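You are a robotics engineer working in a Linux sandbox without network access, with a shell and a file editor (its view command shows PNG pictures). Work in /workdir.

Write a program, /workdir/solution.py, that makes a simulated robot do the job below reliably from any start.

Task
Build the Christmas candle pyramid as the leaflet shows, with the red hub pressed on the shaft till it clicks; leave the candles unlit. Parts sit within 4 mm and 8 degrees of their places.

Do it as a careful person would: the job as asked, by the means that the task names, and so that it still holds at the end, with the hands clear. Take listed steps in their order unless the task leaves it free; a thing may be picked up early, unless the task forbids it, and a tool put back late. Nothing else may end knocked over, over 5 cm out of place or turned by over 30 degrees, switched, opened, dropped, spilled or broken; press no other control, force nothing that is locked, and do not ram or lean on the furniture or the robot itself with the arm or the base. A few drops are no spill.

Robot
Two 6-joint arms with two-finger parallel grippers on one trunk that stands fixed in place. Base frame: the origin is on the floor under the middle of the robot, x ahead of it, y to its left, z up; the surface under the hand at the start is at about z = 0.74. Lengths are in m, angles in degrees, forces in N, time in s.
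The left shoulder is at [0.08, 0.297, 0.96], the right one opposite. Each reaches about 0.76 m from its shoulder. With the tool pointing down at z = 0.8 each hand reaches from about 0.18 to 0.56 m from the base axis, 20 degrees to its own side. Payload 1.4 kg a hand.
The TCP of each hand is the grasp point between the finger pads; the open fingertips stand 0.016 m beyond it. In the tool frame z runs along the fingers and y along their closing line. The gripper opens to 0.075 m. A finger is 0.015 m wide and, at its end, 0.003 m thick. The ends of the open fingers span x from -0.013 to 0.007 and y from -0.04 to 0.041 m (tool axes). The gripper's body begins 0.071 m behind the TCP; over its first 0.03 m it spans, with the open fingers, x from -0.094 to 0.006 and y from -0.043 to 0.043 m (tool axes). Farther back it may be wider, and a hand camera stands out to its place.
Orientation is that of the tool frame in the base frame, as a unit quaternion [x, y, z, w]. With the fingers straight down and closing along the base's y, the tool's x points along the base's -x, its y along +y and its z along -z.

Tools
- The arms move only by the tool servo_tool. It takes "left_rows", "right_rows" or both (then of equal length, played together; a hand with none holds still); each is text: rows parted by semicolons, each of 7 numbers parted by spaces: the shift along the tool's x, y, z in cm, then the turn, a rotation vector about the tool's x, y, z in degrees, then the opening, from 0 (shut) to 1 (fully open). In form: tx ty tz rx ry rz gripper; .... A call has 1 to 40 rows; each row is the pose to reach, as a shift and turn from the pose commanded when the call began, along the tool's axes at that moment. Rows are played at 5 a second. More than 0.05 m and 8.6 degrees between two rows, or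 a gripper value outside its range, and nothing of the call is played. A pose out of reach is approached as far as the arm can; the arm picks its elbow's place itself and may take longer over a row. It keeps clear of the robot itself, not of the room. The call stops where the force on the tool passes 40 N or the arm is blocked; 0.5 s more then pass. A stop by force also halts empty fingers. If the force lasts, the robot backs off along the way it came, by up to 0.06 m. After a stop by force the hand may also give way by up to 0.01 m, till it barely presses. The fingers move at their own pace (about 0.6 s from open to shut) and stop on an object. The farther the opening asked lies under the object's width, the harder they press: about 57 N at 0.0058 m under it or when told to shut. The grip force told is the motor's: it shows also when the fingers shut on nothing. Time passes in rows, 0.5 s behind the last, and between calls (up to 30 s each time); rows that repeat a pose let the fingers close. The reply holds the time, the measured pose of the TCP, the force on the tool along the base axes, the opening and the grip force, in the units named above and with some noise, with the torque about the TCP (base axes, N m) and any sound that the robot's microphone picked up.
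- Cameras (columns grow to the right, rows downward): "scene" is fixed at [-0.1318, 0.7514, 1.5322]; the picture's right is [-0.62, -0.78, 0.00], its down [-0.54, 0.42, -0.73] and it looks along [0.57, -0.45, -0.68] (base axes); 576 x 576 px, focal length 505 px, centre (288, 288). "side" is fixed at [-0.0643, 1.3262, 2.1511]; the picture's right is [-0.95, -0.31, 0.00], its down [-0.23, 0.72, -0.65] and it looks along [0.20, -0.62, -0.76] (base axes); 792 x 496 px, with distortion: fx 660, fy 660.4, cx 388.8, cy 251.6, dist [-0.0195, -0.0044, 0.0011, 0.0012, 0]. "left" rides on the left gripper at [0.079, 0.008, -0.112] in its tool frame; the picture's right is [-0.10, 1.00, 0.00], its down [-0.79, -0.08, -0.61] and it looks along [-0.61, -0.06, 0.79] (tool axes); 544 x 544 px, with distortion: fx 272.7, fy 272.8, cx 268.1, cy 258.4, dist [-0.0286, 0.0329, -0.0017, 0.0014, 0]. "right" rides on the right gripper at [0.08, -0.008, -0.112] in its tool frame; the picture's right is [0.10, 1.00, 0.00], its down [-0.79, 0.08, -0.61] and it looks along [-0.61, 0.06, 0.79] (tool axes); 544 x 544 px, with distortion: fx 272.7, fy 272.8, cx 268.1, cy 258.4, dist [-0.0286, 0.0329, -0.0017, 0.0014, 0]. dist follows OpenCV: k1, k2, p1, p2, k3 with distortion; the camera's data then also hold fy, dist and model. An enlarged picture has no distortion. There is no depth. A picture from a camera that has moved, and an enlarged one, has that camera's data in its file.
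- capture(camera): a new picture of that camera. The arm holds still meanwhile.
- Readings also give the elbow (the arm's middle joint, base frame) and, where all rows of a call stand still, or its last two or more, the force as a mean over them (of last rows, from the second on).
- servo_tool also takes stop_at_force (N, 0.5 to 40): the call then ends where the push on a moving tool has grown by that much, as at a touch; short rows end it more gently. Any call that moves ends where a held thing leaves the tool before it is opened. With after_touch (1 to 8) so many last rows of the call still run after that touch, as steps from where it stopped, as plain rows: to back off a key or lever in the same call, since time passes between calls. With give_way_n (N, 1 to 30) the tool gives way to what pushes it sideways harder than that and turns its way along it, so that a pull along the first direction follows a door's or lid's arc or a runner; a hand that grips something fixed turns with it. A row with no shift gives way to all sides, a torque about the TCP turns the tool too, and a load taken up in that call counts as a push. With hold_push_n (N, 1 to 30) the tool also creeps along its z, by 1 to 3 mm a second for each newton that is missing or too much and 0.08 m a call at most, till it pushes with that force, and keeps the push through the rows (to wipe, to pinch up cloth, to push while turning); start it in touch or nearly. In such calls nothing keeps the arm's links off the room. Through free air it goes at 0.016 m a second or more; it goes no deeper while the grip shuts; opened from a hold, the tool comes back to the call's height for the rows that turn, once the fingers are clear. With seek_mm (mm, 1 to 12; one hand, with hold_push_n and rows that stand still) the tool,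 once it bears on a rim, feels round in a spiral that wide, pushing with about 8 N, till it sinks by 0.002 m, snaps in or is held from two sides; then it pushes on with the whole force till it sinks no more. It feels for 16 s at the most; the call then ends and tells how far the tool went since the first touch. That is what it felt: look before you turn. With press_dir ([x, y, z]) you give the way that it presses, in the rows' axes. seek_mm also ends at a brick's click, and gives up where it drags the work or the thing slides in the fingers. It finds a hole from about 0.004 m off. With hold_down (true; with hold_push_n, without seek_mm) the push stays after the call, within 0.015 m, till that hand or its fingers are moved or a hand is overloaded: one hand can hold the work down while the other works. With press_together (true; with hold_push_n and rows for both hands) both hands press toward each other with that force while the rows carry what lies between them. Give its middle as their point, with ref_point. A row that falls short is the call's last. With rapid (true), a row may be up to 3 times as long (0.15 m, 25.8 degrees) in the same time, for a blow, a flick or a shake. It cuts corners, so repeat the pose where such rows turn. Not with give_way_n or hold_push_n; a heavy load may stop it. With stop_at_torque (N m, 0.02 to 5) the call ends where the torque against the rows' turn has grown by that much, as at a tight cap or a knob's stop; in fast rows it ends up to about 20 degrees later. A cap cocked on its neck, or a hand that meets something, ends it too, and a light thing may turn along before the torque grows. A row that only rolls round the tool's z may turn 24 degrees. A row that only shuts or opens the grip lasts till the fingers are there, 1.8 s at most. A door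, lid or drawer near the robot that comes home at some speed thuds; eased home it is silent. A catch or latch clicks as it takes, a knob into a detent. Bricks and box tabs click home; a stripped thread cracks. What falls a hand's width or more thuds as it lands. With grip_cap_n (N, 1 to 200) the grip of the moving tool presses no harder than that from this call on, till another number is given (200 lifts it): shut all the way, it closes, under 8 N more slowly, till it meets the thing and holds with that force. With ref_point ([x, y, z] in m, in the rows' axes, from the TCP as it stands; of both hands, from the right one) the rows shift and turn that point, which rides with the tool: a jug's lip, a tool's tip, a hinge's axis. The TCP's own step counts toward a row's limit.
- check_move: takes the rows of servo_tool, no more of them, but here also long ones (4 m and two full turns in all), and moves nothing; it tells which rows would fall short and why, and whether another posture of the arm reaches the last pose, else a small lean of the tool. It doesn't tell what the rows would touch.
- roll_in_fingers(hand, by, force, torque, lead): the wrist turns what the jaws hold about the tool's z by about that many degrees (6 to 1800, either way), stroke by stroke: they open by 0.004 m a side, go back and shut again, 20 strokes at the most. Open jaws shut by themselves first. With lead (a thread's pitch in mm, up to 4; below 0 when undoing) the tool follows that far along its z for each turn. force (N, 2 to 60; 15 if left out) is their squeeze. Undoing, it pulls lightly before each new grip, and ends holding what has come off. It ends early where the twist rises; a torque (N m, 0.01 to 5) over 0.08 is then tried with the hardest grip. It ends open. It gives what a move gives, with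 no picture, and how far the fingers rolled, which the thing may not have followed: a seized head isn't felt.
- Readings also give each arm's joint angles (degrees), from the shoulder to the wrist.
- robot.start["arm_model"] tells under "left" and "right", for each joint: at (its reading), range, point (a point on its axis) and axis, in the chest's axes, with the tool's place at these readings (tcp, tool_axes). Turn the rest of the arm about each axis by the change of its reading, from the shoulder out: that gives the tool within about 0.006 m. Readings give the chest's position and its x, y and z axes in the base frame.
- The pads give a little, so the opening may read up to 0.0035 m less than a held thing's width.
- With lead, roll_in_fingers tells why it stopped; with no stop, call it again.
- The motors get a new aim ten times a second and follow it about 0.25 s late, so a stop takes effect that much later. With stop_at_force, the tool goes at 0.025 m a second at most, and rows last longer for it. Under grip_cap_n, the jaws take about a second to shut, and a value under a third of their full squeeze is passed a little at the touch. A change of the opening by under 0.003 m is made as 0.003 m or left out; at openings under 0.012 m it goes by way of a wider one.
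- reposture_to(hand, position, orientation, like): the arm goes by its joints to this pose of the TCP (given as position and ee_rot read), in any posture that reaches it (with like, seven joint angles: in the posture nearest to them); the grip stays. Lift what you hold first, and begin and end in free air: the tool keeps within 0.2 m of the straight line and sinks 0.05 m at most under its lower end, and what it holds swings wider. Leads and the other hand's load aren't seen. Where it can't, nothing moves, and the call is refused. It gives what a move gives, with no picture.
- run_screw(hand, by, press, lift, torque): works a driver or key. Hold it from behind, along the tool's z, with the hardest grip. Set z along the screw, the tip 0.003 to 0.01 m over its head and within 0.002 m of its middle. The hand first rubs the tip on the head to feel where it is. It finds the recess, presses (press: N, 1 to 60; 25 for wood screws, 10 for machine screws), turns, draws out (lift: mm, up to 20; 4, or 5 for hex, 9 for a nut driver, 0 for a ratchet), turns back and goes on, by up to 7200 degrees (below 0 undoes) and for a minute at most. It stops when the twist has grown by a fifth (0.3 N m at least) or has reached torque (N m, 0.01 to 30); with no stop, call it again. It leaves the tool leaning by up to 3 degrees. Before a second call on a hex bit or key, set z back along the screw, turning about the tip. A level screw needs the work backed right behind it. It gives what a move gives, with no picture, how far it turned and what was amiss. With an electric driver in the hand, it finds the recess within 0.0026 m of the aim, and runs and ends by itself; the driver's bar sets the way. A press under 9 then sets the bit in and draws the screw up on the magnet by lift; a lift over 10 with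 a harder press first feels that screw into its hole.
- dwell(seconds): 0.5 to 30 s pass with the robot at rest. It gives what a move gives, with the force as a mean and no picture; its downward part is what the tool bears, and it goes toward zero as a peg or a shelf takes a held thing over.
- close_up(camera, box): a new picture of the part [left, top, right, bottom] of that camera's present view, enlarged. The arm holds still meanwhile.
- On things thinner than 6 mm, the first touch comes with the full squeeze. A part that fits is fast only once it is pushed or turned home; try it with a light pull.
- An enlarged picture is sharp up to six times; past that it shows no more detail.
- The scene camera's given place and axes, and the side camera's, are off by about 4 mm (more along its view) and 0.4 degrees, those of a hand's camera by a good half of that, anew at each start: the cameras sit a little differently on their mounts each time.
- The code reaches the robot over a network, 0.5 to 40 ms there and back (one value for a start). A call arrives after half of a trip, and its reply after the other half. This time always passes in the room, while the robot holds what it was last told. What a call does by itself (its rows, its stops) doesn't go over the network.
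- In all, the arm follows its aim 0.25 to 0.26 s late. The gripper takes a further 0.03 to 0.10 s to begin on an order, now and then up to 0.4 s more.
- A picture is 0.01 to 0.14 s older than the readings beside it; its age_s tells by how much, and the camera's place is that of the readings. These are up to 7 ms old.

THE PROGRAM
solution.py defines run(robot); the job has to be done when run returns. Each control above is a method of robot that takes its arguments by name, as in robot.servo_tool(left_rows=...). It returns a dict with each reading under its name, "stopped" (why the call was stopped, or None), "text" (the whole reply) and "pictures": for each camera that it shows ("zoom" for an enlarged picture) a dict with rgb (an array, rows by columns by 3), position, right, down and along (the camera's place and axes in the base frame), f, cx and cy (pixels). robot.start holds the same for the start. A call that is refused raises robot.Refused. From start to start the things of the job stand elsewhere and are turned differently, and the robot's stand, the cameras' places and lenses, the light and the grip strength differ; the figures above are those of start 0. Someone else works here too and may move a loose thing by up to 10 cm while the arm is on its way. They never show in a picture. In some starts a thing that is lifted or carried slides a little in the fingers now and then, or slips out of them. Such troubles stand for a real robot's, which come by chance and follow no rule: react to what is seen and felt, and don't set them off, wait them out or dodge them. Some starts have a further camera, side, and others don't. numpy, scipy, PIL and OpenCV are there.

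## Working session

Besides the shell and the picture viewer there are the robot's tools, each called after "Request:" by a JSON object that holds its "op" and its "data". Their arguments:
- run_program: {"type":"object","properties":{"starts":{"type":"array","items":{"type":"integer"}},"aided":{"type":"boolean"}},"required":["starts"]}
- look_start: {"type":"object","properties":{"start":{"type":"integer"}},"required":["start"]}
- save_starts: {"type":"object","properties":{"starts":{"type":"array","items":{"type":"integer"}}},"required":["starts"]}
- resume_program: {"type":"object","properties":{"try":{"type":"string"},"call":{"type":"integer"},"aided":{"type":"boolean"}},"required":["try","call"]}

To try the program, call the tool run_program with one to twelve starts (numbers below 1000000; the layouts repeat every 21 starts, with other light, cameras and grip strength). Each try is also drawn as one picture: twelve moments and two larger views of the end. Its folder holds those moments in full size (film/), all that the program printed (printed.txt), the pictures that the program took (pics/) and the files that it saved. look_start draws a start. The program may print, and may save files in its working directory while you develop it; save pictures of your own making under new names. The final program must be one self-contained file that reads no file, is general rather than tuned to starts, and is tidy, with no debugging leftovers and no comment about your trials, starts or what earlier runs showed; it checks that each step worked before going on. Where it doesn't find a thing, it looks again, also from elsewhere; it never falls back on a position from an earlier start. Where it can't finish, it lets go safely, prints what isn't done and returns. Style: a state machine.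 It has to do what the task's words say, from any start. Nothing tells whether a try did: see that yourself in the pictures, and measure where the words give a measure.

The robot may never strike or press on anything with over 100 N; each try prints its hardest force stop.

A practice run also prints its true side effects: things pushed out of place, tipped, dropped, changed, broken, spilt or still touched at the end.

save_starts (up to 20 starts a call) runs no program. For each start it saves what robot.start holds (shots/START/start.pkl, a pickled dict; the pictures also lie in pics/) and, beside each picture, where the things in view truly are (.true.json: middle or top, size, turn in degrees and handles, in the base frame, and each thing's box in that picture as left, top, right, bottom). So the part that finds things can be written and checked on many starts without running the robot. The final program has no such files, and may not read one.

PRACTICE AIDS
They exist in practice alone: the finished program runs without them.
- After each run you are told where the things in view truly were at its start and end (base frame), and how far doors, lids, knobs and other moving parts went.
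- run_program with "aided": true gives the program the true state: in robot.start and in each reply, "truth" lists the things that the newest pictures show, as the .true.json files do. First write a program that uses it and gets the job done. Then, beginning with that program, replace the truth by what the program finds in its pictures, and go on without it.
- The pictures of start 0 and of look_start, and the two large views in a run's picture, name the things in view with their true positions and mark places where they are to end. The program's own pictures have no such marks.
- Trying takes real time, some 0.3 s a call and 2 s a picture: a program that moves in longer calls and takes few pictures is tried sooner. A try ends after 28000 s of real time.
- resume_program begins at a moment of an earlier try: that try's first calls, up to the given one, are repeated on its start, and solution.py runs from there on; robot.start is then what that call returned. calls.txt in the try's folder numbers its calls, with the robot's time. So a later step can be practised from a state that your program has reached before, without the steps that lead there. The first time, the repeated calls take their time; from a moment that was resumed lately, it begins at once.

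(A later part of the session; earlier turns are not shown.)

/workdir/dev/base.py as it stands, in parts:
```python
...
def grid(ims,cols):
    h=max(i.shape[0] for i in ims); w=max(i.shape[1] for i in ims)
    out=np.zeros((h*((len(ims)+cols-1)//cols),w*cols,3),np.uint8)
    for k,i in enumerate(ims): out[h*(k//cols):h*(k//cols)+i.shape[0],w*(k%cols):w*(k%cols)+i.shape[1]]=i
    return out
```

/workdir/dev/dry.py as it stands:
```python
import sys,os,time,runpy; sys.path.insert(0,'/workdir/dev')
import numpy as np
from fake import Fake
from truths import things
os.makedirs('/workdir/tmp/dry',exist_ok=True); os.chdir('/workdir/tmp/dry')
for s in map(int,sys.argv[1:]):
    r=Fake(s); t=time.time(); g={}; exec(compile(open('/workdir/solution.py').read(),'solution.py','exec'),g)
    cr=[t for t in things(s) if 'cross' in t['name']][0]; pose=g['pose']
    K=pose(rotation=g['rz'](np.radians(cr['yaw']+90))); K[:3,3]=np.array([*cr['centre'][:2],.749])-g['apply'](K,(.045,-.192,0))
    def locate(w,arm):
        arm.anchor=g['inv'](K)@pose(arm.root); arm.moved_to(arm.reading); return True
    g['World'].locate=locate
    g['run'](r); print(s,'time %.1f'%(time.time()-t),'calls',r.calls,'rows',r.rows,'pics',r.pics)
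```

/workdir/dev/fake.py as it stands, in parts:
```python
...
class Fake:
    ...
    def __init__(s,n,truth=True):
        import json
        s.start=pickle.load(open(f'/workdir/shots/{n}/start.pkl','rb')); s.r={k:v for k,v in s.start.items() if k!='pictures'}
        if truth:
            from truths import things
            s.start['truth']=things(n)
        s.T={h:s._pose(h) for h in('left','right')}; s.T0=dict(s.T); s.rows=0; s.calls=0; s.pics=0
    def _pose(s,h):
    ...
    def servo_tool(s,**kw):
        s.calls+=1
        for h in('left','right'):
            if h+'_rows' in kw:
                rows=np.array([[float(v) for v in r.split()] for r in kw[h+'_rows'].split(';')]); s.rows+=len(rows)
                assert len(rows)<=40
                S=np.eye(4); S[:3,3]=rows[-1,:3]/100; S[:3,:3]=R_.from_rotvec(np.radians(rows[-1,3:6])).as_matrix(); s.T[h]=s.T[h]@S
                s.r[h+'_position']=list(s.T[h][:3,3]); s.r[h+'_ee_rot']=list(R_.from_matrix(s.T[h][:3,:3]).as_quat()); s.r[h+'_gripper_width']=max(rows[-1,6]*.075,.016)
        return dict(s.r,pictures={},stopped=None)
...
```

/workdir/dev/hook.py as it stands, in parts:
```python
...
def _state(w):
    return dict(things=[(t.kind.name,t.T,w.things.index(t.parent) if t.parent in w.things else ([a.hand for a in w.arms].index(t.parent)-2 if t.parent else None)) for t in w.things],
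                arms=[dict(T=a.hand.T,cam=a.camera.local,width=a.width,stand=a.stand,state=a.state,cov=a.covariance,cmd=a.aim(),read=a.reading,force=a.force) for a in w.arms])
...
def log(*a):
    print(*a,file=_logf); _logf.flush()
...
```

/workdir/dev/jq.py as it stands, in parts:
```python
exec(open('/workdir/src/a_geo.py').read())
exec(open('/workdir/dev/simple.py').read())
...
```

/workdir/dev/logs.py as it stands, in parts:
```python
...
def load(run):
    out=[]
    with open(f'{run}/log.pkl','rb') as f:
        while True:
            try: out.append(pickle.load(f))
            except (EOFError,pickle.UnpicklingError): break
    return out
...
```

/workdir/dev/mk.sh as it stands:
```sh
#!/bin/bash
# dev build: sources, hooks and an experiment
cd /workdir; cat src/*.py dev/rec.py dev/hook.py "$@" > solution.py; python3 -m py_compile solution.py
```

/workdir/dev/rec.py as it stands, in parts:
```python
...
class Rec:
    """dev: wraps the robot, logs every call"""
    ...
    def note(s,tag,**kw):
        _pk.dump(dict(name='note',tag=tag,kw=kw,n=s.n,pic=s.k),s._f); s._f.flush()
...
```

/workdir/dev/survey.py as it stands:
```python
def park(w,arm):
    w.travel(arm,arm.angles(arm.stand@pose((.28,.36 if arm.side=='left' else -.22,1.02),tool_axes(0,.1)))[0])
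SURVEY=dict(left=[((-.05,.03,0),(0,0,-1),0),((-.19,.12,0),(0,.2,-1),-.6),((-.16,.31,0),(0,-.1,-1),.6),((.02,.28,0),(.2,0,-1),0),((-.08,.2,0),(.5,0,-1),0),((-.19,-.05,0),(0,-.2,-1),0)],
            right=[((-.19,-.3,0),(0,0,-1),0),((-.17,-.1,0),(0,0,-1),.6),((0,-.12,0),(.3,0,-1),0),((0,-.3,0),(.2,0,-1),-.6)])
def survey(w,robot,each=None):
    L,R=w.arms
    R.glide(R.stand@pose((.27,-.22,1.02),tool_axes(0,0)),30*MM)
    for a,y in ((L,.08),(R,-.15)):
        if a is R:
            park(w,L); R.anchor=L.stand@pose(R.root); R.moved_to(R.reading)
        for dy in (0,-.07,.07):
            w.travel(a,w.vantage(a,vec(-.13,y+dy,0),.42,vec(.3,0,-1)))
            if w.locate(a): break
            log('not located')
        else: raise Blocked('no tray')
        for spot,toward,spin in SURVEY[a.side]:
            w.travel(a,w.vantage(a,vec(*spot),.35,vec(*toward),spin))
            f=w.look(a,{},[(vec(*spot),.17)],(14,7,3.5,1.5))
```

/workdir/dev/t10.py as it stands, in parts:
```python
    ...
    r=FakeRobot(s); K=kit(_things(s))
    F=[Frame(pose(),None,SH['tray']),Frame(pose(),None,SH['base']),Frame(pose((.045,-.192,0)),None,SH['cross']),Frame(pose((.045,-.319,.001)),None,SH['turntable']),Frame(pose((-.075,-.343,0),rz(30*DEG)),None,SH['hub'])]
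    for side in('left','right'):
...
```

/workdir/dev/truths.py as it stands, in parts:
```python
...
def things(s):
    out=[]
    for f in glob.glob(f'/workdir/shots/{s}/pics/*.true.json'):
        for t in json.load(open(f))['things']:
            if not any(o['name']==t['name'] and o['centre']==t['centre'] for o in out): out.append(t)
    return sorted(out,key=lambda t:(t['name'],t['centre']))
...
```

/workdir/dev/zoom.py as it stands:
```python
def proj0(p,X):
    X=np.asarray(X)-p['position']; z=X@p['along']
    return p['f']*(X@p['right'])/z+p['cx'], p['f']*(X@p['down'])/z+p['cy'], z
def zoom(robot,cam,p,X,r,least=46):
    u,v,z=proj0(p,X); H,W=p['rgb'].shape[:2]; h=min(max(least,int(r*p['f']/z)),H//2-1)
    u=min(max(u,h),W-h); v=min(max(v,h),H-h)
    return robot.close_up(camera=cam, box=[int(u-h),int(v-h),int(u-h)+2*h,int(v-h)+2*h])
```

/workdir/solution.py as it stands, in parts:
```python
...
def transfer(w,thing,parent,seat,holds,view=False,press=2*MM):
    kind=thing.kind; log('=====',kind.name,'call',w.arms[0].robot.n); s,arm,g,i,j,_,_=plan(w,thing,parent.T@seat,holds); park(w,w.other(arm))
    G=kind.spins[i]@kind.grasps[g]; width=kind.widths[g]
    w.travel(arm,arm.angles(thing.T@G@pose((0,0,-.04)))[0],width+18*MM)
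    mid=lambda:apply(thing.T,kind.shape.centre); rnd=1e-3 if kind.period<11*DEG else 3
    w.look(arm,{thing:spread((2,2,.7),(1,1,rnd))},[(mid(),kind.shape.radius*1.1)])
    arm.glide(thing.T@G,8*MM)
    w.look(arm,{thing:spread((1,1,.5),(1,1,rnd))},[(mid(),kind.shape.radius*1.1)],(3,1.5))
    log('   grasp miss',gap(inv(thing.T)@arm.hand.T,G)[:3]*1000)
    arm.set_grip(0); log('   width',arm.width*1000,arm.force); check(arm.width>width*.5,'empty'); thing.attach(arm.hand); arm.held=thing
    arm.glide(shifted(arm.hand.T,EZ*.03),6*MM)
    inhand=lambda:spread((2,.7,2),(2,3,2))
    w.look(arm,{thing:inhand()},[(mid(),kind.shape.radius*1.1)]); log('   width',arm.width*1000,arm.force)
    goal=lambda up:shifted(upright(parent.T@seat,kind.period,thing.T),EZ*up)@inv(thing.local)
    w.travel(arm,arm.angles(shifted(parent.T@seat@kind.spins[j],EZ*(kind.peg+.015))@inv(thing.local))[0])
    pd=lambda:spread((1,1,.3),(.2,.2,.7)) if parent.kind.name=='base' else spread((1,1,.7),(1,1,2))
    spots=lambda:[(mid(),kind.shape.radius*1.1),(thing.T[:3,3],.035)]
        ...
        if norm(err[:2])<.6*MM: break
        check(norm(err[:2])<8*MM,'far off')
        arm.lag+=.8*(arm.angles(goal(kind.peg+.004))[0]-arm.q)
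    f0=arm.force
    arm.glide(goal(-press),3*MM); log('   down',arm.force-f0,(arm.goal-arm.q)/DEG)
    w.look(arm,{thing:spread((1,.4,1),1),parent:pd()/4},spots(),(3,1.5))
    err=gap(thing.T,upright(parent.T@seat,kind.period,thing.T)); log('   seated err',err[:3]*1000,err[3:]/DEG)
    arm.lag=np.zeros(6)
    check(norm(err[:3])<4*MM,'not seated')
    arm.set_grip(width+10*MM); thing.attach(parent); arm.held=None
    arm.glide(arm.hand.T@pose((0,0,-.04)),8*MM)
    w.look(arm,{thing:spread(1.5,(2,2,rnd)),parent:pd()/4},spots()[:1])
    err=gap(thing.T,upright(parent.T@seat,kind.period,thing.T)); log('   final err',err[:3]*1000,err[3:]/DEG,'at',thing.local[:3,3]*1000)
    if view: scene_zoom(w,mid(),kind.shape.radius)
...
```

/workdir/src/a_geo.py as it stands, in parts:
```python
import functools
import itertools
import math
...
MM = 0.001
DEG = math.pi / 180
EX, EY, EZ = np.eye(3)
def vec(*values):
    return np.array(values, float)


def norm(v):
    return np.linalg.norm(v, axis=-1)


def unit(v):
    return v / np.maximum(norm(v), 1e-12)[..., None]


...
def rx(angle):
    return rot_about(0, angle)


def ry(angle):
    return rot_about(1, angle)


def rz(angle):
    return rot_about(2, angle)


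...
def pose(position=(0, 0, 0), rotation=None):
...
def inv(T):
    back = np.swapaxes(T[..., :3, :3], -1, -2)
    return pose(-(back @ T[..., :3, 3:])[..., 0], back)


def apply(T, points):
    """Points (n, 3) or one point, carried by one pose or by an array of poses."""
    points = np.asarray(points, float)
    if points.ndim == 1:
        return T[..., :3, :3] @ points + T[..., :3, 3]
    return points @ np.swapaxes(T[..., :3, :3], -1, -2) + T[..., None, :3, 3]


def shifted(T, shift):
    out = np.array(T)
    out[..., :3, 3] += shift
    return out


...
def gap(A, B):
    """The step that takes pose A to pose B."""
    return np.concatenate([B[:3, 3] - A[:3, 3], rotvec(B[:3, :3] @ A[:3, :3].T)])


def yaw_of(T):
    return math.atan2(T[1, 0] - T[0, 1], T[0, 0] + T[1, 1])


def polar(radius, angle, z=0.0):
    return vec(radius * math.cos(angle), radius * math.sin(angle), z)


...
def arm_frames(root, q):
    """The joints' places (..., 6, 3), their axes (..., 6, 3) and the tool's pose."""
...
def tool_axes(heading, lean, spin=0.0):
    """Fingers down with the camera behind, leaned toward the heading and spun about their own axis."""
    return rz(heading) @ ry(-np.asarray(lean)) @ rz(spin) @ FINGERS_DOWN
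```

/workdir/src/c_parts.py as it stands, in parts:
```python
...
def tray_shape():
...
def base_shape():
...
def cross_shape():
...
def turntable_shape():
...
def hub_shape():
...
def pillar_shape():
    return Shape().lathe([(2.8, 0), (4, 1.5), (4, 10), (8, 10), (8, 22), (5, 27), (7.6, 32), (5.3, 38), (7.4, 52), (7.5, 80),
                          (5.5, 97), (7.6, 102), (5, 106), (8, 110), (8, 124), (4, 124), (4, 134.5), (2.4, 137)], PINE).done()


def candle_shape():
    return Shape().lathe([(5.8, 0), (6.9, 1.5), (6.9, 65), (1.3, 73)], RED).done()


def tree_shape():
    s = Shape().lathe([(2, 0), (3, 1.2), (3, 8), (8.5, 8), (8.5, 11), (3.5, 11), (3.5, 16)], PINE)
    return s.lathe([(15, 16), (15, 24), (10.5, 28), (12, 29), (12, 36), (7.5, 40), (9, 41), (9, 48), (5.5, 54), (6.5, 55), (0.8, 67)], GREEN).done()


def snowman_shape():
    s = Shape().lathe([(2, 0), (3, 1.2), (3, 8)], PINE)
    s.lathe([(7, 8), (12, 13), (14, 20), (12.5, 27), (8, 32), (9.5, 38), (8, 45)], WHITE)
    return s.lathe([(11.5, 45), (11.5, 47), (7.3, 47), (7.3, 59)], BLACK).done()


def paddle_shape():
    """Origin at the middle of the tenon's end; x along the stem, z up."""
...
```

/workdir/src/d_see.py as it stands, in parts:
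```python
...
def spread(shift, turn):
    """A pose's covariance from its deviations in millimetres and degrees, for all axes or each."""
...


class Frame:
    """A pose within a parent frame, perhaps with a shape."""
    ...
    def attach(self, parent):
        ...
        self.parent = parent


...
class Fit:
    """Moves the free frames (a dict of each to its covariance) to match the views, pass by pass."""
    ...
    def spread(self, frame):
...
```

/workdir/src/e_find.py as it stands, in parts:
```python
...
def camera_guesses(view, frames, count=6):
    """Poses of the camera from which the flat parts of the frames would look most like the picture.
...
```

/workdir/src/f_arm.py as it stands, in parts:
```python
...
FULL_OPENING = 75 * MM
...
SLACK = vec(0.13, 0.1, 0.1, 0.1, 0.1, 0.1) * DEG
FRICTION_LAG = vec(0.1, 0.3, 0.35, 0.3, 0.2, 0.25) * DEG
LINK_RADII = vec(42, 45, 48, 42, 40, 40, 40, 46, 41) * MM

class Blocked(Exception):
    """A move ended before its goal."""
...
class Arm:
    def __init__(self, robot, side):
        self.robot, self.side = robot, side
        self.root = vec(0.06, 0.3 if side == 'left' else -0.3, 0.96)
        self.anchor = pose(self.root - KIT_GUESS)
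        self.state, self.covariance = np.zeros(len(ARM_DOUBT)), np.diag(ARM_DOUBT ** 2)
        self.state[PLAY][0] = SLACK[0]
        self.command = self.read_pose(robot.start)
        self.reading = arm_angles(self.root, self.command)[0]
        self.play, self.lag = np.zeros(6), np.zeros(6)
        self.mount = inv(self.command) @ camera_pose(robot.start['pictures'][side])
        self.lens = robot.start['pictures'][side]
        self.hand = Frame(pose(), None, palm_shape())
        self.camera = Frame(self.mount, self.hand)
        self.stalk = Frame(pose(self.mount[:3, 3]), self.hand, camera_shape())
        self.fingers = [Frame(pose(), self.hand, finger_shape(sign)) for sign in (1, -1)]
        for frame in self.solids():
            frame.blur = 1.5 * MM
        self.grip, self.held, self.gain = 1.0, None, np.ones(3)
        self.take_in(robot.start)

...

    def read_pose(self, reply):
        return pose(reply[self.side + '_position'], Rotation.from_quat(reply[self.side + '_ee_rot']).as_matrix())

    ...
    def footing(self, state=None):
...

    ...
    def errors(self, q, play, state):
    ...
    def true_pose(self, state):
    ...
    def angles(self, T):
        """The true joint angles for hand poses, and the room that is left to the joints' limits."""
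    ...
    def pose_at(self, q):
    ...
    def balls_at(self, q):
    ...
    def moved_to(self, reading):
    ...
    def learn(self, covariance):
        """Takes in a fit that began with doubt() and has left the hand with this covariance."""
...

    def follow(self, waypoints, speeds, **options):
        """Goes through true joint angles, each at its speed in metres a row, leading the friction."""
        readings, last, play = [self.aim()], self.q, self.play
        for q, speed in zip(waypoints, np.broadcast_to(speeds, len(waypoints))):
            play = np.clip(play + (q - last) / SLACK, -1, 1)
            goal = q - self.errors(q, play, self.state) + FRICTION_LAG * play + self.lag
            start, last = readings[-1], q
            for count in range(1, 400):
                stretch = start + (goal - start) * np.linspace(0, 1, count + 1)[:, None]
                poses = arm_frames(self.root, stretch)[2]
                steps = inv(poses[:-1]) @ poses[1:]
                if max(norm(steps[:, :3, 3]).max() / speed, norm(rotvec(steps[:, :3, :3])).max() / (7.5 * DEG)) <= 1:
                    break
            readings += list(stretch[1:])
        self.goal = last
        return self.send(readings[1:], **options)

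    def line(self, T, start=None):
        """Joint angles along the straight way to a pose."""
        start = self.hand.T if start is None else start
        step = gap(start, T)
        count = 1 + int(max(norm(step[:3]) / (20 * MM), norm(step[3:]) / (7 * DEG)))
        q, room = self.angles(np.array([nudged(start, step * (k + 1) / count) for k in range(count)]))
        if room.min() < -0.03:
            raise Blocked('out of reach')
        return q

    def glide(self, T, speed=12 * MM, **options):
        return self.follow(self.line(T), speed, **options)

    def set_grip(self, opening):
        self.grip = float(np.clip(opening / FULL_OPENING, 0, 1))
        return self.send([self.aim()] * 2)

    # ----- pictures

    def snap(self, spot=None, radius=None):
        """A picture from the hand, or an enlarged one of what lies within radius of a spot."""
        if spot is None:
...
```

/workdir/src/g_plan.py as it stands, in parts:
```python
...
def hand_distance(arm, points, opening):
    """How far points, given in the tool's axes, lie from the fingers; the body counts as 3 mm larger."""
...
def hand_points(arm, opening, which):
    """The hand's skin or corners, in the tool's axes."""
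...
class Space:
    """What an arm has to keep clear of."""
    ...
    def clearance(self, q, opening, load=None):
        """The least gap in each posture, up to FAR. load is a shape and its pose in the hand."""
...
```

```bash
cd /workdir; cat > src/h_world.py <<'E'


# ---------------------------------------------------------------------------------------------
# The parts: how each may be held, and what is known of where it is.
# ---------------------------------------------------------------------------------------------

SPIN = 10 * DEG
SIGHT = ry(-16 * DEG) @ EZ
TILTS = np.concatenate([np.arange(-165, 0, 15), np.arange(0, 60, 6), np.arange(60, 181, 15)]) * DEG


class Kind:
    """peg: how deep it sits in its seat. period: the turn about z that leaves it as good as before.
    A hold is a spot, its width, how far it lies beyond the TCP, a turn of the closing line about x,
    and how much less it is liked than the best. All in millimetres and degrees."""

    def __init__(self, name, shape, peg, period, holds, spins=True):
        self.name, self.shape, self.peg, self.period = name, shape, peg * MM, period * DEG
        self.round = self.period < 1.5 * SPIN
        self.holds, self.spins = holds, pose(rotation=rz(np.arange(36 if spins else 1) * SPIN))
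        self.likes = self.spins[::round(self.period / SPIN)]

    def prepare(self, arm):
        """Lists the poses of the hand, in the part's frame, in which only the pads meet the part."""
        grasps = []
        for (spot, width, depth, roll, cost), tilt in itertools.product(self.holds, TILTS):
            for flip in (0,) if len(self.spins) > 1 else (0, math.pi):
                axes = rx(roll * DEG) @ tool_axes(0, tilt, flip)
                G = pose(vec(*spot) * MM - axes @ vec(-2.5 - 0.2 * (9 - depth), 0, depth) * MM, axes)
                if hand_distance(arm, apply(inv(G), self.shape.skin), (width + 12) * MM).min() > 0.5 * MM:
                    grasps.append((self.spins @ G, np.full(len(self.spins), width * MM), np.full(len(self.spins), cost * MM)))
        self.grasps, self.widths, self.costs = (np.concatenate(column) for column in zip(*grasps))


def make_kinds():
    def along(*holds):
        return [((0, 0, z), width, depth, 0, cost) for z, width, depth, cost in holds]

    return {kind.name: kind for kind in (
        Kind('base', base_shape(), 0, 90, []),
        Kind('turntable', turntable_shape(), 12, 10, along((140, 7.8, 2, 0), (100, 7.8, 2, 0), (65, 7.8, 2, 0))),
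        Kind('tree', tree_shape(), 8, 10, along((32, 24, 9, 0), (21, 30, 7, 0), (45, 18, 9, 1))),
        Kind('snowman', snowman_shape(), 8, 10, along((54, 14.6, 10, 0), (20, 28, 7, 2))),
        Kind('pillar', pillar_shape(), 10, 10, along((117, 16, 3, 0), (68, 15, 3, 0), (16, 16, 3, 1))),
        Kind('cross', cross_shape(), 56, 90, along((18, 27.4, 9, 0))),
        Kind('candle', candle_shape(), 12, 10, along((56, 13.8, 6, 0), (22, 13.8, 6, 0))),
        Kind('hub', hub_shape(), 18, 60, along((28, 14.4, 8, 0), (10, 57.4, 7, 2))),
        Kind('paddle', paddle_shape(), 13, 360, [((24, 0, 18.6), 10, 8, 0, 0)], spins=False))}


class Thing(Frame):
    def __init__(self, kind, local):
        super().__init__(local, None, kind.shape)
        self.kind, self.seat = kind, None

    @property
    def middle(self):
        return apply(self.T, self.shape.centre)

    def doubt(self, shift, turn, spin=None):
        """A covariance in millimetres and degrees, in its own axes; a round thing's spin is left alone."""
        covariance = spread(shift, np.ones(3) * turn * (1, 1, 0) + EZ * (0 if self.kind.round and spin is None else spin or np.max(turn)))
        axes = np.kron(np.eye(2), self.local[:3, :3])
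        return axes @ covariance @ axes.T


class Seat:
    """A place of the leaflet, in the frame of the part that carries it."""

    def __init__(self, carrier, local):
        self.carrier, self.local = carrier, local

    @property
    def T(self):
        return self.carrier.T @ self.local

    def goal(self, thing):
        """The thing's pose in the seat that needs the least turn from its present one."""
        yaw, period = yaw_of(inv(self.T) @ thing.T), thing.kind.period
        return self.T @ pose(rotation=rz(yaw if thing.kind.round else round(yaw / period) * period))

    def miss(self, thing):
        return gap(thing.T, self.goal(thing))


class World:
    def __init__(self, robot):
        self.kinds = make_kinds()
        self.tray = Frame(pose(), None, tray_shape())
        self.arms = [Arm(robot, 'left'), Arm(robot, 'right')]
        self.things = []
        for kind in self.kinds.values():
            if kind.holds:
                kind.prepare(self.arms[0])

    def named(self, name):
        return [thing for thing in self.things if thing.kind.name == name]

    def other(self, arm):
        return self.arms[arm is self.arms[0]]

    def holder(self, thing):
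        return next((arm for arm in self.arms if arm.held is thing), None)

    def riders(self, carrier):
        return [thing for thing in self.things if carrier in thing.chain()]

    def solids(self):
        return [self.tray] + self.things + [solid for arm in self.arms for solid in arm.solids()]

    def space(self, arm, skip=(), alone=False):
        skip = list(skip) + self.riders(arm.hand) + (self.riders(self.other(arm).hand) if alone else [])
        return Space(arm, [self.tray] + [thing for thing in self.things if thing not in skip],
                     None if alone else self.other(arm))

    # ----- looking

    def fit(self, arm, views, loose, reaches):
        """Corrects the hand's pose by the tray, and the loose things (each with its covariance) with it."""
        fit = Fit(views, [self.tray] + list(loose), self.solids(), {arm.hand: arm.doubt(), **loose}, reaches)
        arm.learn(fit.spread(arm.hand))
        return fit

    def look(self, arm, loose, spots=(), reaches=(5, 2.5, 1.2)):
        views = [arm.snap()] + [arm.snap(*spot) for spot in spots]
        return self.fit(arm, views, loose, reaches)

    def locate(self, arm):
        """Finds the tray in one picture without a close guess. Returns whether it did."""
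        view, best = arm.snap(), (0.62, None)
        Fit([view], arm.fingers, arm.solids(), {arm.camera: spread(2.5, 0.2)}, (6, 3, 1.5))
        arm.stalk.local = pose(arm.camera.local[:3, 3])
        for camera in camera_guesses(view, [self.tray]):
            arm.hand.local = camera @ inv(arm.camera.local)
            share, count = Fit([view], [self.tray], self.solids(), {arm.hand: spread(15, 2)}, (12, 8, 5, 2.5)).support()
            if count > 150 and share > best[0]:
                best = share, arm.hand.local
        found = best[1]
        if found is not None:
            arm.anchor = shifted(arm.anchor, (found - arm.true_pose(arm.state))[:3, 3] * (1, 1, 0))
            arm.doubt()
            arm.hand.local = found
            arm.learn(spread(3, 0.5))
            self.fit(arm, [view], {}, (5, 2.5, 1.5))
        arm.moved_to(arm.reading)
        return found is not None

    # ----- going places

    def travel(self, arm, q, opening=None):
        """Takes the arm, with what it holds, to a posture by a free way."""
        way = self.space(arm).way(arm.q, q, max(arm.width, opening or 0), arm.load())
        if way is None:
            raise Blocked('no free way')
        if opening is not None:
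            arm.grip = opening / FULL_OPENING
        arm.follow([q for q in way for _ in range(2)][:-1], 30 * MM)

    def first_free(self, arm, q, margin):
        space = self.space(arm)
        for some in np.array_split(q, 1 + len(q) // 12):
            free = some[space.clearance(some, arm.width, arm.load()) > margin]
            if len(free):
                return free[0]
        raise Blocked('no free place for the hand')

    def park(self, arm):
        """Takes the arm out of the other's way."""
        side = np.sign(arm.root[1])
        q, room = arm.angles(arm.stand @ pose([(0.24, side * y, z) for z in (1.02, 1.06) for y in (0.38, 0.33, 0.28, 0.24, 0.2)],
                                              tool_axes(0, 8 * DEG)))
        q = self.first_free(arm, q[room > 0], 15 * MM)
        if np.abs(q - arm.q).max() > 10 * DEG:
            self.travel(arm, q)

    def vantage(self, arm, spot, distance, toward=-EZ, spin=0.0):
        """A free posture from which the hand's camera sees a spot above the fingers, looking about that way."""
        bearing = math.atan2(*(spot - arm.footing()[:3, 3])[1::-1])
        headings, leans, spins, stretch = (grid.ravel() for grid in np.meshgrid(
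            bearing + np.arange(-60, 61, 20) * DEG, np.arange(-20, 61, 10) * DEG, np.arange(-90, 91, 30) * DEG, (1, 1.25, 1.6)))
        axes = tool_axes(headings, leans, spins)
        sight = axes @ SIGHT
        q, room = arm.angles(pose(spot - sight * distance * stretch[:, None] - axes @ arm.camera.local[:3, 3], axes))
        cost = norm(sight - unit(toward)) + stretch + 0.2 * np.abs(spins - spin) + 0.1 * np.abs(q[:, 4]) + 0.02 / np.maximum(room, 1e-3)
        order = np.argsort(cost)
        return self.first_free(arm, q[order[room[order] > 0.05][:240]], 15 * MM)
E
cat > src/i_grips.py <<'E'


# ---------------------------------------------------------------------------------------------
# Choosing grips: which hand takes a part how, and whether it has to be handed over on the way.
# Scores are lengths, about the room that a grip leaves; 0 or less means that it won't do.
# ---------------------------------------------------------------------------------------------

BACK_OFF = 35 * MM
TAKE_GAP, LEAVE_GAP = 16 * MM, 9 * MM

Grip = collections.namedtuple('Grip', 'arm G width score')


def rate(space, T, openings, lift, watch=None):
    """Scores hand poses by reach and clearance, there, backed off and lifted. The camera should see watch."""
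    arm = space.arm
    q, room = arm.angles(np.array([T, T @ pose((0, 0, -BACK_OFF)), shifted(T, EZ * lift)]))
    room, lean = room.min(0), np.arccos(np.clip(-T[:, 2, 2], -1, 1))
    fine = room > 0.04
    if watch is not None:
        seen = apply(inv(T @ arm.camera.local), watch)
        fine &= (np.abs(seen[:, :2]) < 0.8 * seen[:, 2:]).all(1)
    clear = np.where(fine, 9 * MM, 0)
    for opening, stage in itertools.product(np.unique(openings[fine]), q):
        i = np.flatnonzero((openings == opening) & (clear > 1.5 * MM))
        clear[i] = np.minimum(clear[i], space.clearance(stage[i], opening))
    comfort = 4 * np.minimum(room / 0.25, 1) - 5 * np.maximum(lean - 45 * DEG, 0) - 2 * np.abs(q[0, :, 4]) ** 2
    return np.where(clear > 1.5 * MM, np.maximum(clear + comfort * MM, 0.1 * MM), 0)


def taking(world, arm, thing):
    """A score for each of the kind's grasps, to pick the thing up."""
    kind = thing.kind
    return rate(world.space(arm, [thing], alone=True), thing.T @ kind.grasps, kind.widths + TAKE_GAP, 25 * MM)


def leaving(world, arm, thing, seats):
    """A score for each of the kind's grasps, to put the thing into the best of the seats."""
    kind, space = thing.kind, world.space(arm, [thing], alone=True)
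    scores = np.max([rate(space, seat.T @ kind.grasps, kind.widths + LEAVE_GAP, kind.peg + 15 * MM, seat.T[:3, 3])
                     for seat in seats], 0)
    alike = scores.reshape(-1, len(kind.likes), len(kind.spins) // len(kind.likes))
    return np.broadcast_to(alike.max(1, keepdims=True), alike.shape).ravel()


def best_seat(world, arm, seats):
    """For the thing in the hand: the best score, its seat and the thing's pose in it."""
    thing, space, found = arm.held, world.space(arm, alone=True), []
    for seat in seats:
        X = seat.T @ (thing.kind.likes if thing.kind.round else thing.kind.likes)
        scores = rate(space, X @ inv(thing.local), np.full(len(X), arm.width + LEAVE_GAP), thing.kind.peg + 15 * MM, seat.T[:3, 3])
        found.append((scores.max(), seat, X[scores.argmax()]))
    return max(found, key=lambda item: item[0])


def both(a, b):
    return np.where(np.minimum(a, b) > 0, np.minimum(a, b) * 0.8 + (a + b) * 0.1, 0)


def sample_grips(arm, kind, scores, count, rng):
    """Some varied grips, the better ones the likelier."""
    scores = np.where(scores > 0, np.maximum(scores - kind.costs, 0.1 * MM), 0)
    order = np.argsort(-(scores / (1.5 * MM) + rng.gumbel(size=len(scores))))
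    return [Grip(arm, kind.grasps[i], kind.widths[i], scores[i]) for i in order[scores[order] > 0][:count]]


class Meetings:
    """Finds postures in which one hand can take a thing from the other."""

    def __init__(self, world, thing):
        self.world, self.thing = world, thing
        self.spaces = {arm: world.space(arm, [thing], alone=True) for arm in world.arms}
        self.offers = {}
        for arm in world.arms:
            side = np.sign(arm.root[1])
            axes = tool_axes(*(grid.ravel() * DEG for grid in np.meshgrid(
                -side * np.arange(-30, 121, 30), np.arange(0, 101, 20), np.arange(-120, 121, 30))))
            spots = vec(*[(x, y, z) for x in (0.34, 0.42) for y in (-0.06, 0.06) for z in (0.89, 0.99)])
            T = (arm.stand @ pose(spots[:, None], axes)).reshape(-1, 4, 4)
            q, room = arm.angles(T)
            self.offers[arm] = T[room > 0.15], q[room > 0.15], room[room > 0.15]

    def apart(self, a, b):
        """The gap between the hands, the second on its way in."""
        points = hand_points(a.arm, a.width + LEAVE_GAP, 'skin')
        ways = [inv(b.G @ pose((0, 0, -b_back))) @ a.G @ pose((0, 0, -a_back))
                for a_back, b_back in ((0, 0), (0.015, 0), (0, 0.015), (BACK_OFF, 0), (0, BACK_OFF))]
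        return hand_distance(b.arm, apply(np.float32(ways), np.float32(points)), b.width + TAKE_GAP).min()

    def find(self, a, b):
        """The score and the posture of the giver, for the giver's grip a and the taker's b."""
        apart = self.apart(a, b)
        if apart < 5 * MM:
            return 0, None
        T, q, room = self.offers[a.arm]
        taker = T @ inv(a.G) @ b.G
        r, other_room = b.arm.angles(np.array([taker, taker @ pose((0, 0, -BACK_OFF))]))
        room = np.minimum(room, other_room.min(0))
        merit = np.minimum(room, 0.3) - 0.1 * (q[:, 4] ** 2 + r[0, :, 4] ** 2) - 0.5 * T[:, 2, 3] - 0.05 * (T[:, 2, 2] + taker[:, 2, 2])
        order = np.argsort(-merit)
        order = order[room[order] > 0.1][:36]
        for i in np.array_split(order, 3) if len(order) else ():
            mine, theirs = a.arm.balls_at(q[i]), b.arm.balls_at(r[0, i])
            clear = np.min([
                self.spaces[a.arm].clearance(q[i], a.width + LEAVE_GAP, (self.thing.shape, inv(a.G))),
                self.spaces[b.arm].clearance(r[0, i], b.width + TAKE_GAP),
                self.spaces[b.arm].clearance(r[1, i], b.width + TAKE_GAP),
                (norm(mine[:, :, None] - theirs[:, None]) - LINK_RADII[:, None] - LINK_RADII).min((1, 2), initial=1) - 25 * MM], 0)
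            if (clear > 13 * MM).any():
                best = i[np.argmax(clear > 13 * MM)]
                return min(apart - 2 * MM, 9 * MM) + 4 * MM * min(room[best] / 0.25, 1), q[best]
        return 0, None


def route(world, thing, seats, passes, rng):
    """The best chain of grips that brings a thing into one of the seats with so many passes from hand to hand:
    its score, the grips and the giver's posture for the first pass."""
    kind, holder, best = thing.kind, world.holder(thing), (0, None, None)
    meetings = Meetings(world, thing) if passes else None
    for first in [holder] if holder else world.arms:
        last = world.other(first) if passes % 2 else first
        start = None if holder else taking(world, first, thing)
        if not holder and not start.any():
            continue
        end = leaving(world, last, thing, seats)
        if not passes:
            scores = both(start, end)
            scores = np.where(scores > 0, np.maximum(scores - kind.costs, 0.1 * MM), 0) * rng.uniform(0.97, 1, len(scores))
            i = scores.argmax()
            if scores[i] > best[0]:
                best = scores[i], [Grip(first, kind.grasps[i], kind.widths[i], scores[i])], None
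            continue
        givers = [Grip(first, inv(thing.local), first.width, 13 * MM)] if holder else sample_grips(first, kind, start, 12, rng)
        takers = sample_grips(last, kind, end, 150 if holder and passes == 1 else 16, rng)
        middles = sample_grips(world.other(first), kind, np.full(len(end), 13 * MM), 150, rng)
        chains = itertools.product(givers, middles, takers) if passes == 2 else itertools.product(givers, takers)
        known = {}
        for chain in sorted(chains, key=lambda chain: -min(grip.score for grip in chain)):
            score = min(grip.score for grip in chain)
            if score <= best[0] + 0.7 * MM and best[0]:
                break
            for a, b in zip(chain, chain[1:]):
                if score > best[0]:
                    if (id(a), id(b)) not in known:
                        known[id(a), id(b)] = meetings.find(a, b)
                    score = min(score, known[id(a), id(b)][0])
            if score > best[0]:
                best = score, list(chain), known[id(chain[0]), id(chain[1])][1]
    return best
E
python3 - <<'E'
p='/workdir/src/a_geo.py'; s=open(p).read()
s=s.replace("import functools\n","import collections\nimport functools\n"); open(p,'w').write(s)
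p='/workdir/src/i_grips.py'; s=open(p).read()
s=s.replace("(thing.kind.likes if thing.kind.round else thing.kind.likes)","thing.kind.likes"); open(p,'w').write(s)
p='/workdir/src/f_arm.py'; s=open(p).read()
s=s.replace("""    def read_pose(self, reply):""","""    def load(self):
        return self.held and (self.held.shape, self.held.local)

    def read_pose(self, reply):""")
s=s.replace("FRICTION_LAG =","STIFFNESS = vec(80, 80, 80, 10, 10, 10)\nFRICTION_LAG =")
s=s.replace("        self.play, self.lag = np.zeros(6), np.zeros(6)\n","        self.play = np.zeros(6)\n")
s=s.replace('''    def follow(self, waypoints, speeds, **options):
        """Goes through true joint angles, each at its speed in metres a row, leading the friction."""''','''    def lead(self, q, force):
        """How far the joints have to be told beyond a posture for the hand to push with a force there."""
        points, axes, T = arm_frames(np.zeros(3), q)
        return (axes * np.cross(T[:3, 3] - points, self.footing()[:3, :3].T @ force)).sum(1) / STIFFNESS

    def follow(self, waypoints, speeds, force=np.zeros(3), **options):
        """Goes through true joint angles, each at its speed in metres a row, leading the friction."""''')
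s=s.replace("FRICTION_LAG * play + self.lag","FRICTION_LAG * play + self.lead(q, force)")
s=s.replace("""    def glide(self, T, speed=12 * MM, **options):
        return self.follow(self.line(T), speed, **options)
""","""    def glide(self, T, speed=12 * MM, **options):
        return self.follow(self.line(T), speed, **options)

    def settle(self, T, approach):
        \"\"\"Comes to a pose from the same side every time, so that friction stops each joint in the same way.\"\"\"
        q, before = self.angles(np.array([T, shifted(T, -approach)]))[0]
        step = q - before
        way = np.where(np.abs(step) < 0.15 * DEG, 1, np.sign(step))
        windup = before - way * np.maximum(WINDUP - np.abs(step), 0)
        self.follow([windup, windup, before, q], vec(12, 12, 6, 5) * MM)
""").replace("LINK_RADII = ","WINDUP = vec(0.5, 0.9, 0.9, 0.9, 0.8, 0.8) * DEG\nLINK_RADII = ",1)
open(p,'w').write(s)
E
cat > src/j_hands.py <<'E'


# ---------------------------------------------------------------------------------------------
# Handling: each step is aimed and checked through the hand's camera.
# ---------------------------------------------------------------------------------------------

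class Lost(Exception):
    """A thing is not where it was believed to be."""


class Hands:
    def __init__(self, world):
        self.world = world

    def in_hand(self, thing, scale=1.0):
        """How a thing may shift and swing between the pads, in the tool's axes."""
        lever = np.eye(6)
        lever[:3, 3:] = np.cross(thing.local[:3, 3], np.eye(3))
        return lever @ spread(vec(2, 0.6, 2) * scale, vec(2, 4, 2) * scale) @ lever.T

    def carriers(self, seat, scale=1.0):
        """The parts under a seat, each with its doubt."""
        return {part: part.doubt(vec(1, 1, 0.3) * scale, 0.2 * scale, 0.7 * scale) if part.parent is None else
                part.doubt(0.4 * scale, 1.0 * scale, 3 * scale) for part in seat.carrier.chain()}

    def sight(self, arm, thing, loose, spot=None, reaches=(5, 2.5, 1.2)):
        """Looks at a thing; raises Lost if it isn't there."""
        spot = spot or (thing.middle, thing.shape.radius * 1.15)
        fit = self.world.look(arm, loose, [spot], reaches)
        share, count = fit.support(thing)
        if share < 0.45 or count < 20:
            raise Lost(thing)
        return fit

    def close_on(self, thing, grip, doubt):
        """From just behind the grip's pose: aims, goes in and shuts the fingers."""
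        arm = grip.arm
        self.sight(arm, thing, {thing: doubt}, reaches=(9, 5, 2.5, 1.2))
        arm.glide(thing.T @ grip.G @ pose((0, 0, -12 * MM)), 10 * MM)
        bias = np.zeros(3)
        for _ in range(3):
            T = shifted(thing.T @ grip.G, bias)
            arm.settle(T, T[:3, 2] * 10 * MM)
            self.sight(arm, thing, {thing: doubt / 4}, reaches=(3, 1.5))
            miss = gap(arm.hand.T, thing.T @ grip.G)[:3]
            log('   grasp miss', miss @ T[:3, :3] * 1000)
            if (np.abs(miss @ T[:3, :3]) < vec(2, 1.3, 2) * MM).all():
                break
            bias = bias + 0.8 * gap(arm.hand.T, T)[:3] - 0.8 * bias
        arm.set_grip(0)
        log('   width', arm.width * 1000, grip.width * 1000)
        if not -6 * MM < arm.width - grip.width < 4 * MM:
            arm.set_grip(grip.width + TAKE_GAP)
            raise Lost(thing)

    def let_go(self, arm):
        arm.set_grip(arm.width + LEAVE_GAP + 1 * MM)
        arm.held = None
        arm.glide(arm.hand.T @ pose((0, 0, -BACK_OFF)), 8 * MM)

    def take(self, thing, grip):
        world, arm = self.world, grip.arm
        world.park(world.other(arm))
        world.travel(arm, arm.angles(thing.T @ grip.G @ pose((0, 0, -BACK_OFF)))[0], grip.width + TAKE_GAP)
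        self.close_on(thing, grip, thing.doubt(2.5, 1.5, None if thing.kind.name != 'turntable' else 3))
        thing.attach(arm.hand)
        arm.held, thing.seat = thing, None
        arm.glide(shifted(arm.hand.T, EZ * 25 * MM), 6 * MM)
        self.sight(arm, thing, {thing: self.in_hand(thing)})

    def hand_over(self, thing, grip, posture):
        world, taker = self.world, grip.arm
        giver = world.other(taker)
        world.park(taker)
        world.travel(giver, posture)
        self.sight(giver, thing, {thing: self.in_hand(thing)})
        world.travel(taker, taker.angles(thing.T @ grip.G @ pose((0, 0, -BACK_OFF)))[0], grip.width + TAKE_GAP)
        self.close_on(thing, grip, thing.doubt(3, 1.5))
        thing.attach(taker.hand)
        taker.held = thing
        self.let_go(giver)
        self.sight(taker, thing, {thing: self.in_hand(thing)})
        world.park(giver)

    def put(self, arm, seat, X):
        """Brings the held thing over its seat, where its pose will be X, and into it."""
        world, thing = self.world, arm.held
        peg = thing.kind.peg

        def over(height, bias=0.0):
            return shifted(seat.goal(thing), EZ * height + bias) @ inv(thing.local)

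        def miss(scale, reaches):
            spot = (seat.T[:3, 3] + thing.T[:3, 3]) / 2, max(45 * MM, 0.6 * thing.shape.radius)
            self.sight(arm, thing, {thing: self.in_hand(thing, scale), **self.carriers(seat, scale)}, spot, reaches)
            return seat.miss(thing)

        world.park(world.other(arm))
        world.travel(arm, arm.angles(shifted(X, EZ * (peg + 15 * MM)) @ inv(thing.local))[0])
        miss(1, (8, 4, 2, 1.2))
        bias = np.zeros(3)
        for attempt in range(8):
            arm.settle(over(peg + 2.5 * MM, bias), -EZ * 10 * MM)
            off = miss(0.4, (2.5, 1.2))
            log('   hover', off[:3] * 1000 + EZ * peg * 1000, off[3:] / DEG)
            if norm(off[:2]) < 0.8 * MM and off[2] < -peg:
                break
            bias = bias + 0.7 * np.clip(off[:3] + EZ * (peg + 2.5 * MM), -3 * MM, 3 * MM)
        arm.glide(over(peg - 5 * MM, bias), 3 * MM)
        off = miss(0.4, (2.5, 1.2))
        log('   entered', off[:3] * 1000 + EZ * peg * 1000, off[3:] / DEG, arm.force)
        arm.glide(over(0, bias), 4 * MM, force=-EZ * 3)
        off = miss(0.5, (3, 1.2))
        log('   down', off[:3] * 1000, off[3:] / DEG, arm.force)
        if norm(off[:3]) > 4 * MM:
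            raise Blocked('not seated')
        arm.glide(over(0.5 * MM, bias), 4 * MM)
        thing.attach(seat.carrier)
        thing.seat = seat
        self.let_go(arm)
        self.sight(arm, thing, {thing: thing.doubt(1.2, 2.5), **self.carriers(seat, 0.7)})
        off = seat.miss(thing)
        log('   final', off[:3] * 1000, off[3:] / DEG, 'at', thing.local[:3, 3] * 1000)
E
cat > dev/expD.py <<'E'
def truth_world(robot):
    w=World(robot); survey(w,robot); T=robot.start['truth']; K=w.kinds
    cr=[t for t in T if 'cross' in t['name']][0]
    Kp=pose(rotation=rz((cr['yaw']+90)*DEG)); Kp[:3,3]=vec(*cr['centre'][:2],.749)-apply(Kp,(.045,-.192,0))
    add=lambda k,P:w.things.append(Thing(K[k],P))
    add('base',pose()); add('cross',pose((.045,-.192,0))); add('turntable',pose((.045,-.319,.001))); add('hub',pose((-.075,-.343,0),rz(30*DEG)))
    for i in range(4): add('pillar',pose((-.088,-.138-.046*i,.002)))
    for i in range(4): add('candle',pose((-.162,-.055-.048*i,.002)))
    for t in T:
        c=apply(inv(Kp),t['centre'])
        if 'paddle' in t['name'] and t['tilt']==0 and abs(t['yaw']-cr['yaw'])<2: add('paddle',pose((c[0]-.0526,c[1],.007)))
        if 'tree' in t['name'] and t['tilt']==0: add('tree',pose(c-(0,0,.0335)))
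        if 'snow' in t['name'] and t['tilt']==0: add('snowman',pose(c-(0,0,.0295)))
    return w
def scene_zoom(w,spot,r):
    a=w.arms[0]; a.robot.note('scene',state=_state(w)); zoom(a.robot,'scene',a.robot.start['pictures']['scene'],apply(inv(a.stand),spot),r)
RNG=np.random.default_rng(0)
def show(w,arm):
    "the other hand looks at the held thing from the side"
    o=w.other(arm); t=arm.held; side=np.sign(o.root[1]); 
    w.travel(arm,w.first_free(arm,arm.angles(np.array([pose(apply(arm.stand,(.4,-side*.04,z)),rz(h)@t.T[:3,:3])@inv(t.local) for z in(.98,1.0,.96) for h in np.arange(-180,180,20)*DEG]))[0][np.argsort(-arm.angles(np.array([pose(apply(arm.stand,(.4,-side*.04,z)),rz(h)@t.T[:3,:3])@inv(t.local) for z in(.98,1.0,.96) for h in np.arange(-180,180,20)*DEG]))[1])][:20],10*MM))
    w.look(arm,{t:Hands(w).in_hand(t)})
    for toward in (vec(.5,-side,-.05),):
        w.travel(o,w.vantage(o,t.middle,.22,toward))
        w.look(o,{t:t.doubt(3,1)},[(t.middle,t.shape.radius*1.1),(t.T[:3,3],.025)],(8,4,2))
    w.park(o)
def transfer(w,thing,seats,view=False):
    H=Hands(w); log('=====',thing.kind.name,'call',w.arms[0].robot.n)
    while not thing.seat:
        t0=time.time(); seats=[s for s in seats if not any(t.seat is s for t in w.things)]; arm=w.holder(thing)
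        if arm:
            score,seat,X=best_seat(w,arm,seats)
            if score>0:
                log('put',arm.side,'%.1f'%(score*1000),'lean %.0f'%(math.acos(-(X@inv(thing.local))[2,2])/DEG),'call',arm.robot.n); H.put(arm,seat,X); continue
        for passes in (1,2) if arm else (0,1,2):
            score,grips,posture=route(w,thing,seats,passes,RNG)
            if score>2*MM: break
        else: raise Blocked('no route')
        log('route',[(g.arm.side,round(math.acos(-g.G[2,2])/DEG),round(apply(g.G,(-.003,0,.006))[2]*1000)) for g in grips],'%.1f'%(score*1000),'%.1fs'%(time.time()-t0))
        if arm: H.hand_over(thing,grips[1],posture)
        else:
            H.take(thing,grips[0])
            if view:
                try: show(w,grips[0].arm)
                except Blocked as e: log('no show',e)
def run(robot):
    robot=Rec(robot); w=truth_world(robot)
    base,tt=w.named('base')[0],w.named('turntable')[0]
    try:
        transfer(w,tt,[Seat(base,pose((0,0,.006)))],True)
        S=[Seat(tt,pose(polar(.035,(k*2-1)*math.pi/3,.0137))) for k in range(3)]
        for k,t in enumerate(w.named('snowman')+w.named('tree')): transfer(w,t,S,k<2)
        S=[Seat(base,pose(polar(.0735,k*math.pi/4,.008))) for k in (1,-1,3,-3)]
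        for k,t in enumerate(w.named('pillar')): transfer(w,t,S[:2] if k<2 else S,k==0)
        transfer(w,w.named('cross')[0],[Seat(base,pose((0,0,.132)))],True)
    except (Blocked,Lost) as e: print('blocked',repr(e)); log('blocked',repr(e))
E
python3 - <<'E'
p='/workdir/dev/survey.py'; s=open(p).read()
s=s[s.index('SURVEY='):].replace('park(w,L)','w.park(L)'); open(p,'w').write(s)
p='/workdir/dev/dry.py'; s=open(p).read()
s=s.replace("    g['run'](r)","""    class NoFit:
        def support(s,*a): return 1,100
    def look(w,arm,*a,**k): return NoFit()
    g['World'].look=look
    old=g['Arm'].set_grip
    def close_on(h,thing,grip,doubt):
        grip.arm.glide(thing.T@grip.G); r.held[grip.arm.side]=grip.width; grip.arm.set_grip(0)
    g['Hands'].close_on=close_on
    g['FRICTION_LAG']=np.zeros(6); g['STIFFNESS']=1e9
    g['run'](r)""")
open(p,'w').write(s)
p='/workdir/dev/fake.py'; s=open(p).read()
s=s.replace("max(rows[-1,6]*.075,.016)","rows[-1,6]*.075 or s.held[h]").replace("s.rows=0;","s.held=dict(left=0,right=0); s.rows=0;")
open(p,'w').write(s)
E
dev/mk.sh dev/zoom.py dev/survey.py dev/expD.py; export OMP_NUM_THREADS=1 OPENBLAS_NUM_THREADS=1; python3 dev/dry.py 6;  grep -E "=====|route|put|block|show" tmp/dry/dev.txt
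```

```text
6 time 10.8 calls 133 rows 1039 pics 0
===== turntable call 14
route [('right', 60, 62)] 10.7 0.2s
put right 11.7 lean 60 call 21
===== snowman call 28
route [('left', 15, 58)] 12.9 0.7s
put left 12.9 lean 15 call 36
===== tree call 43
route [('left', 48, 34)] 11.7 0.8s
put left 12.7 lean 48 call 50
===== tree call 57
route [('right', 60, 34)] 9.1 0.9s
put right 8.9 lean 60 call 62
===== pillar call 69
route [('left', 36, 114)] 13.0 0.5s
put left 13.0 lean 36 call 77
===== pillar call 84
route [('left', 42, 114)] 12.5 0.3s
put left 12.6 lean 42 call 88
===== pillar call 95
route [('right', 42, 114)] 13.0 0.6s
put right 13.0 lean 42 call 100
===== pillar call 107
route [('left', 36, 114)] 13.0 0.4s
put left 13.0 lean 36 call 112
===== cross call 119
route [('left', 42, 21)] 12.2 0.1s
put left 12.8 lean 42 call 126
```

```bash
cd /workdir; python3 - <<'E'
p='/workdir/src/f_arm.py'; s=open(p).read()
s=s.replace("""            goal = q - self.errors(q, play, self.state) + FRICTION_LAG * play + self.lead(q, force)
""","""            self.due = q - self.errors(q, play, self.state)
            goal = self.due + FRICTION_LAG * play + self.lead(q, force)
""").replace("        self.goal = last\n","")
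s=s.replace("""    def line(self, T, start=None):""","""    def shortfall(self):
        \"\"\"By its own readings, how far the hand has stopped from where it was last sent.\"\"\"
        now, due = self.pose_at(np.array([self.reading, self.due]))
        return due[:3, 3] - now[:3, 3]

    def line(self, T, start=None):""")
open(p,'w').write(s)
p='/workdir/src/j_hands.py'; s=open(p).read()
s=s.replace("bias = bias + 0.8 * gap(arm.hand.T, T)[:3] - 0.8 * bias","bias += 0.7 * (arm.shortfall() - bias)")
s=s.replace("bias = bias + 0.7 * np.clip(off[:3] + EZ * (peg + 2.5 * MM), -3 * MM, 3 * MM)","bias += 0.7 * (arm.shortfall() - bias)")
s=s.replace("off[3:] / DEG)\n            if norm","off[3:] / DEG, 'short', arm.shortfall() * 1000)\n            if norm")
open(p,'w').write(s)
E
dev/mk.sh dev/zoom.py dev/survey.py dev/expD.py; export OMP_NUM_THREADS=1 OPENBLAS_NUM_THREADS=1; python3 dev/dry.py 6
```

```text
6 time 11.1 calls 133 rows 1039 pics 0
```

Request:
{"op": "run_program", "data": {"starts": [6], "aided": true}}

```text
start 6: the program ran to its end; ended at 110 s after 105 calls; force stops 0; side effects: none; picture: runs/016_start6/film.png
truly, at the start (base frame, m): eight-sided pyramid base middle [0.57, 0.16, 0.758], turned -90.0 degrees; white turntable middle [0.615, -0.159, 0.84], turned -90.0 degrees; wooden snowman middle [0.338, 0.232, 0.769], turned -125.0 degrees; wooden fir tree middle [0.369, 0.319, 0.782], turned -43.0 degrees; wooden fir tree middle [0.386, -0.074, 0.782], turned 1.0 degrees; turned pillar middle [0.482, 0.022, 0.819], turned -90.0 degrees; turned pillar middle [0.482, -0.024, 0.819], turned -90.0 degrees; turned pillar middle [0.482, -0.07, 0.819], turned -90.0 degrees; turned pillar middle [0.482, -0.116, 0.819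], turned -90.0 degrees; top cross middle [0.615, -0.032, 0.761], turned -90.0 degrees; fan paddle middle [0.482, 0.48, 0.771], turned -90.0 degrees; fan paddle middle [0.322, 0.446, 0.745], turned -35.0 degrees; fan paddle middle [0.482, 0.33, 0.771], turned -90.0 degrees; fan paddle middle [0.635, 0.496, 0.762], turned 65.0 degrees; fan paddle middle [0.618, 0.405, 0.771], turned -90.0 degrees; fan paddle middle [0.461, 0.397, 0.77], turned -93.0 degrees
truly, at the end (base frame, m): eight-sided pyramid base middle [0.571, 0.161, 0.758], turned -90.0 degrees; white turntable middle [0.571, 0.161, 0.845], turned -62.0 degrees; wooden snowman middle [0.339, 0.232, 0.77], turned -125.0 degrees; wooden fir tree middle [0.369, 0.319, 0.782], turned -43.0 degrees; wooden fir tree middle [0.386, -0.074, 0.782], turned 1.0 degrees; turned pillar middle [0.482, 0.022, 0.819], turned -90.0 degrees; turned pillar middle [0.482, -0.024, 0.819], turned -90.0 degrees; turned pillar middle [0.482, -0.07, 0.819], turned -90.0 degrees; turned pillar middle [0.482, -0.116, 0.819], turned -90.0 degrees; top cross middle [0.615, -0.032, 0.761], turned -90.0 degrees; fan paddle middle [0.483, 0.48, 0.771], turned -90.0 degrees; fan paddle middle [0.322, 0.446, 0.745], turned -35.0 degrees; fan paddle middle [0.483, 0.33, 0.771], turned -90.0 degrees; fan paddle middle [0.635, 0.496, 0.762], turned 65.0 degrees; fan paddle middle [0.619, 0.405, 0.771], turned -90.0 degrees; fan paddle middle [0.461, 0.397, 0.77], turned -93.0 degrees
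blocked Lost(<<run_path>.Thing object at 0x7f61651d73f0>)
```

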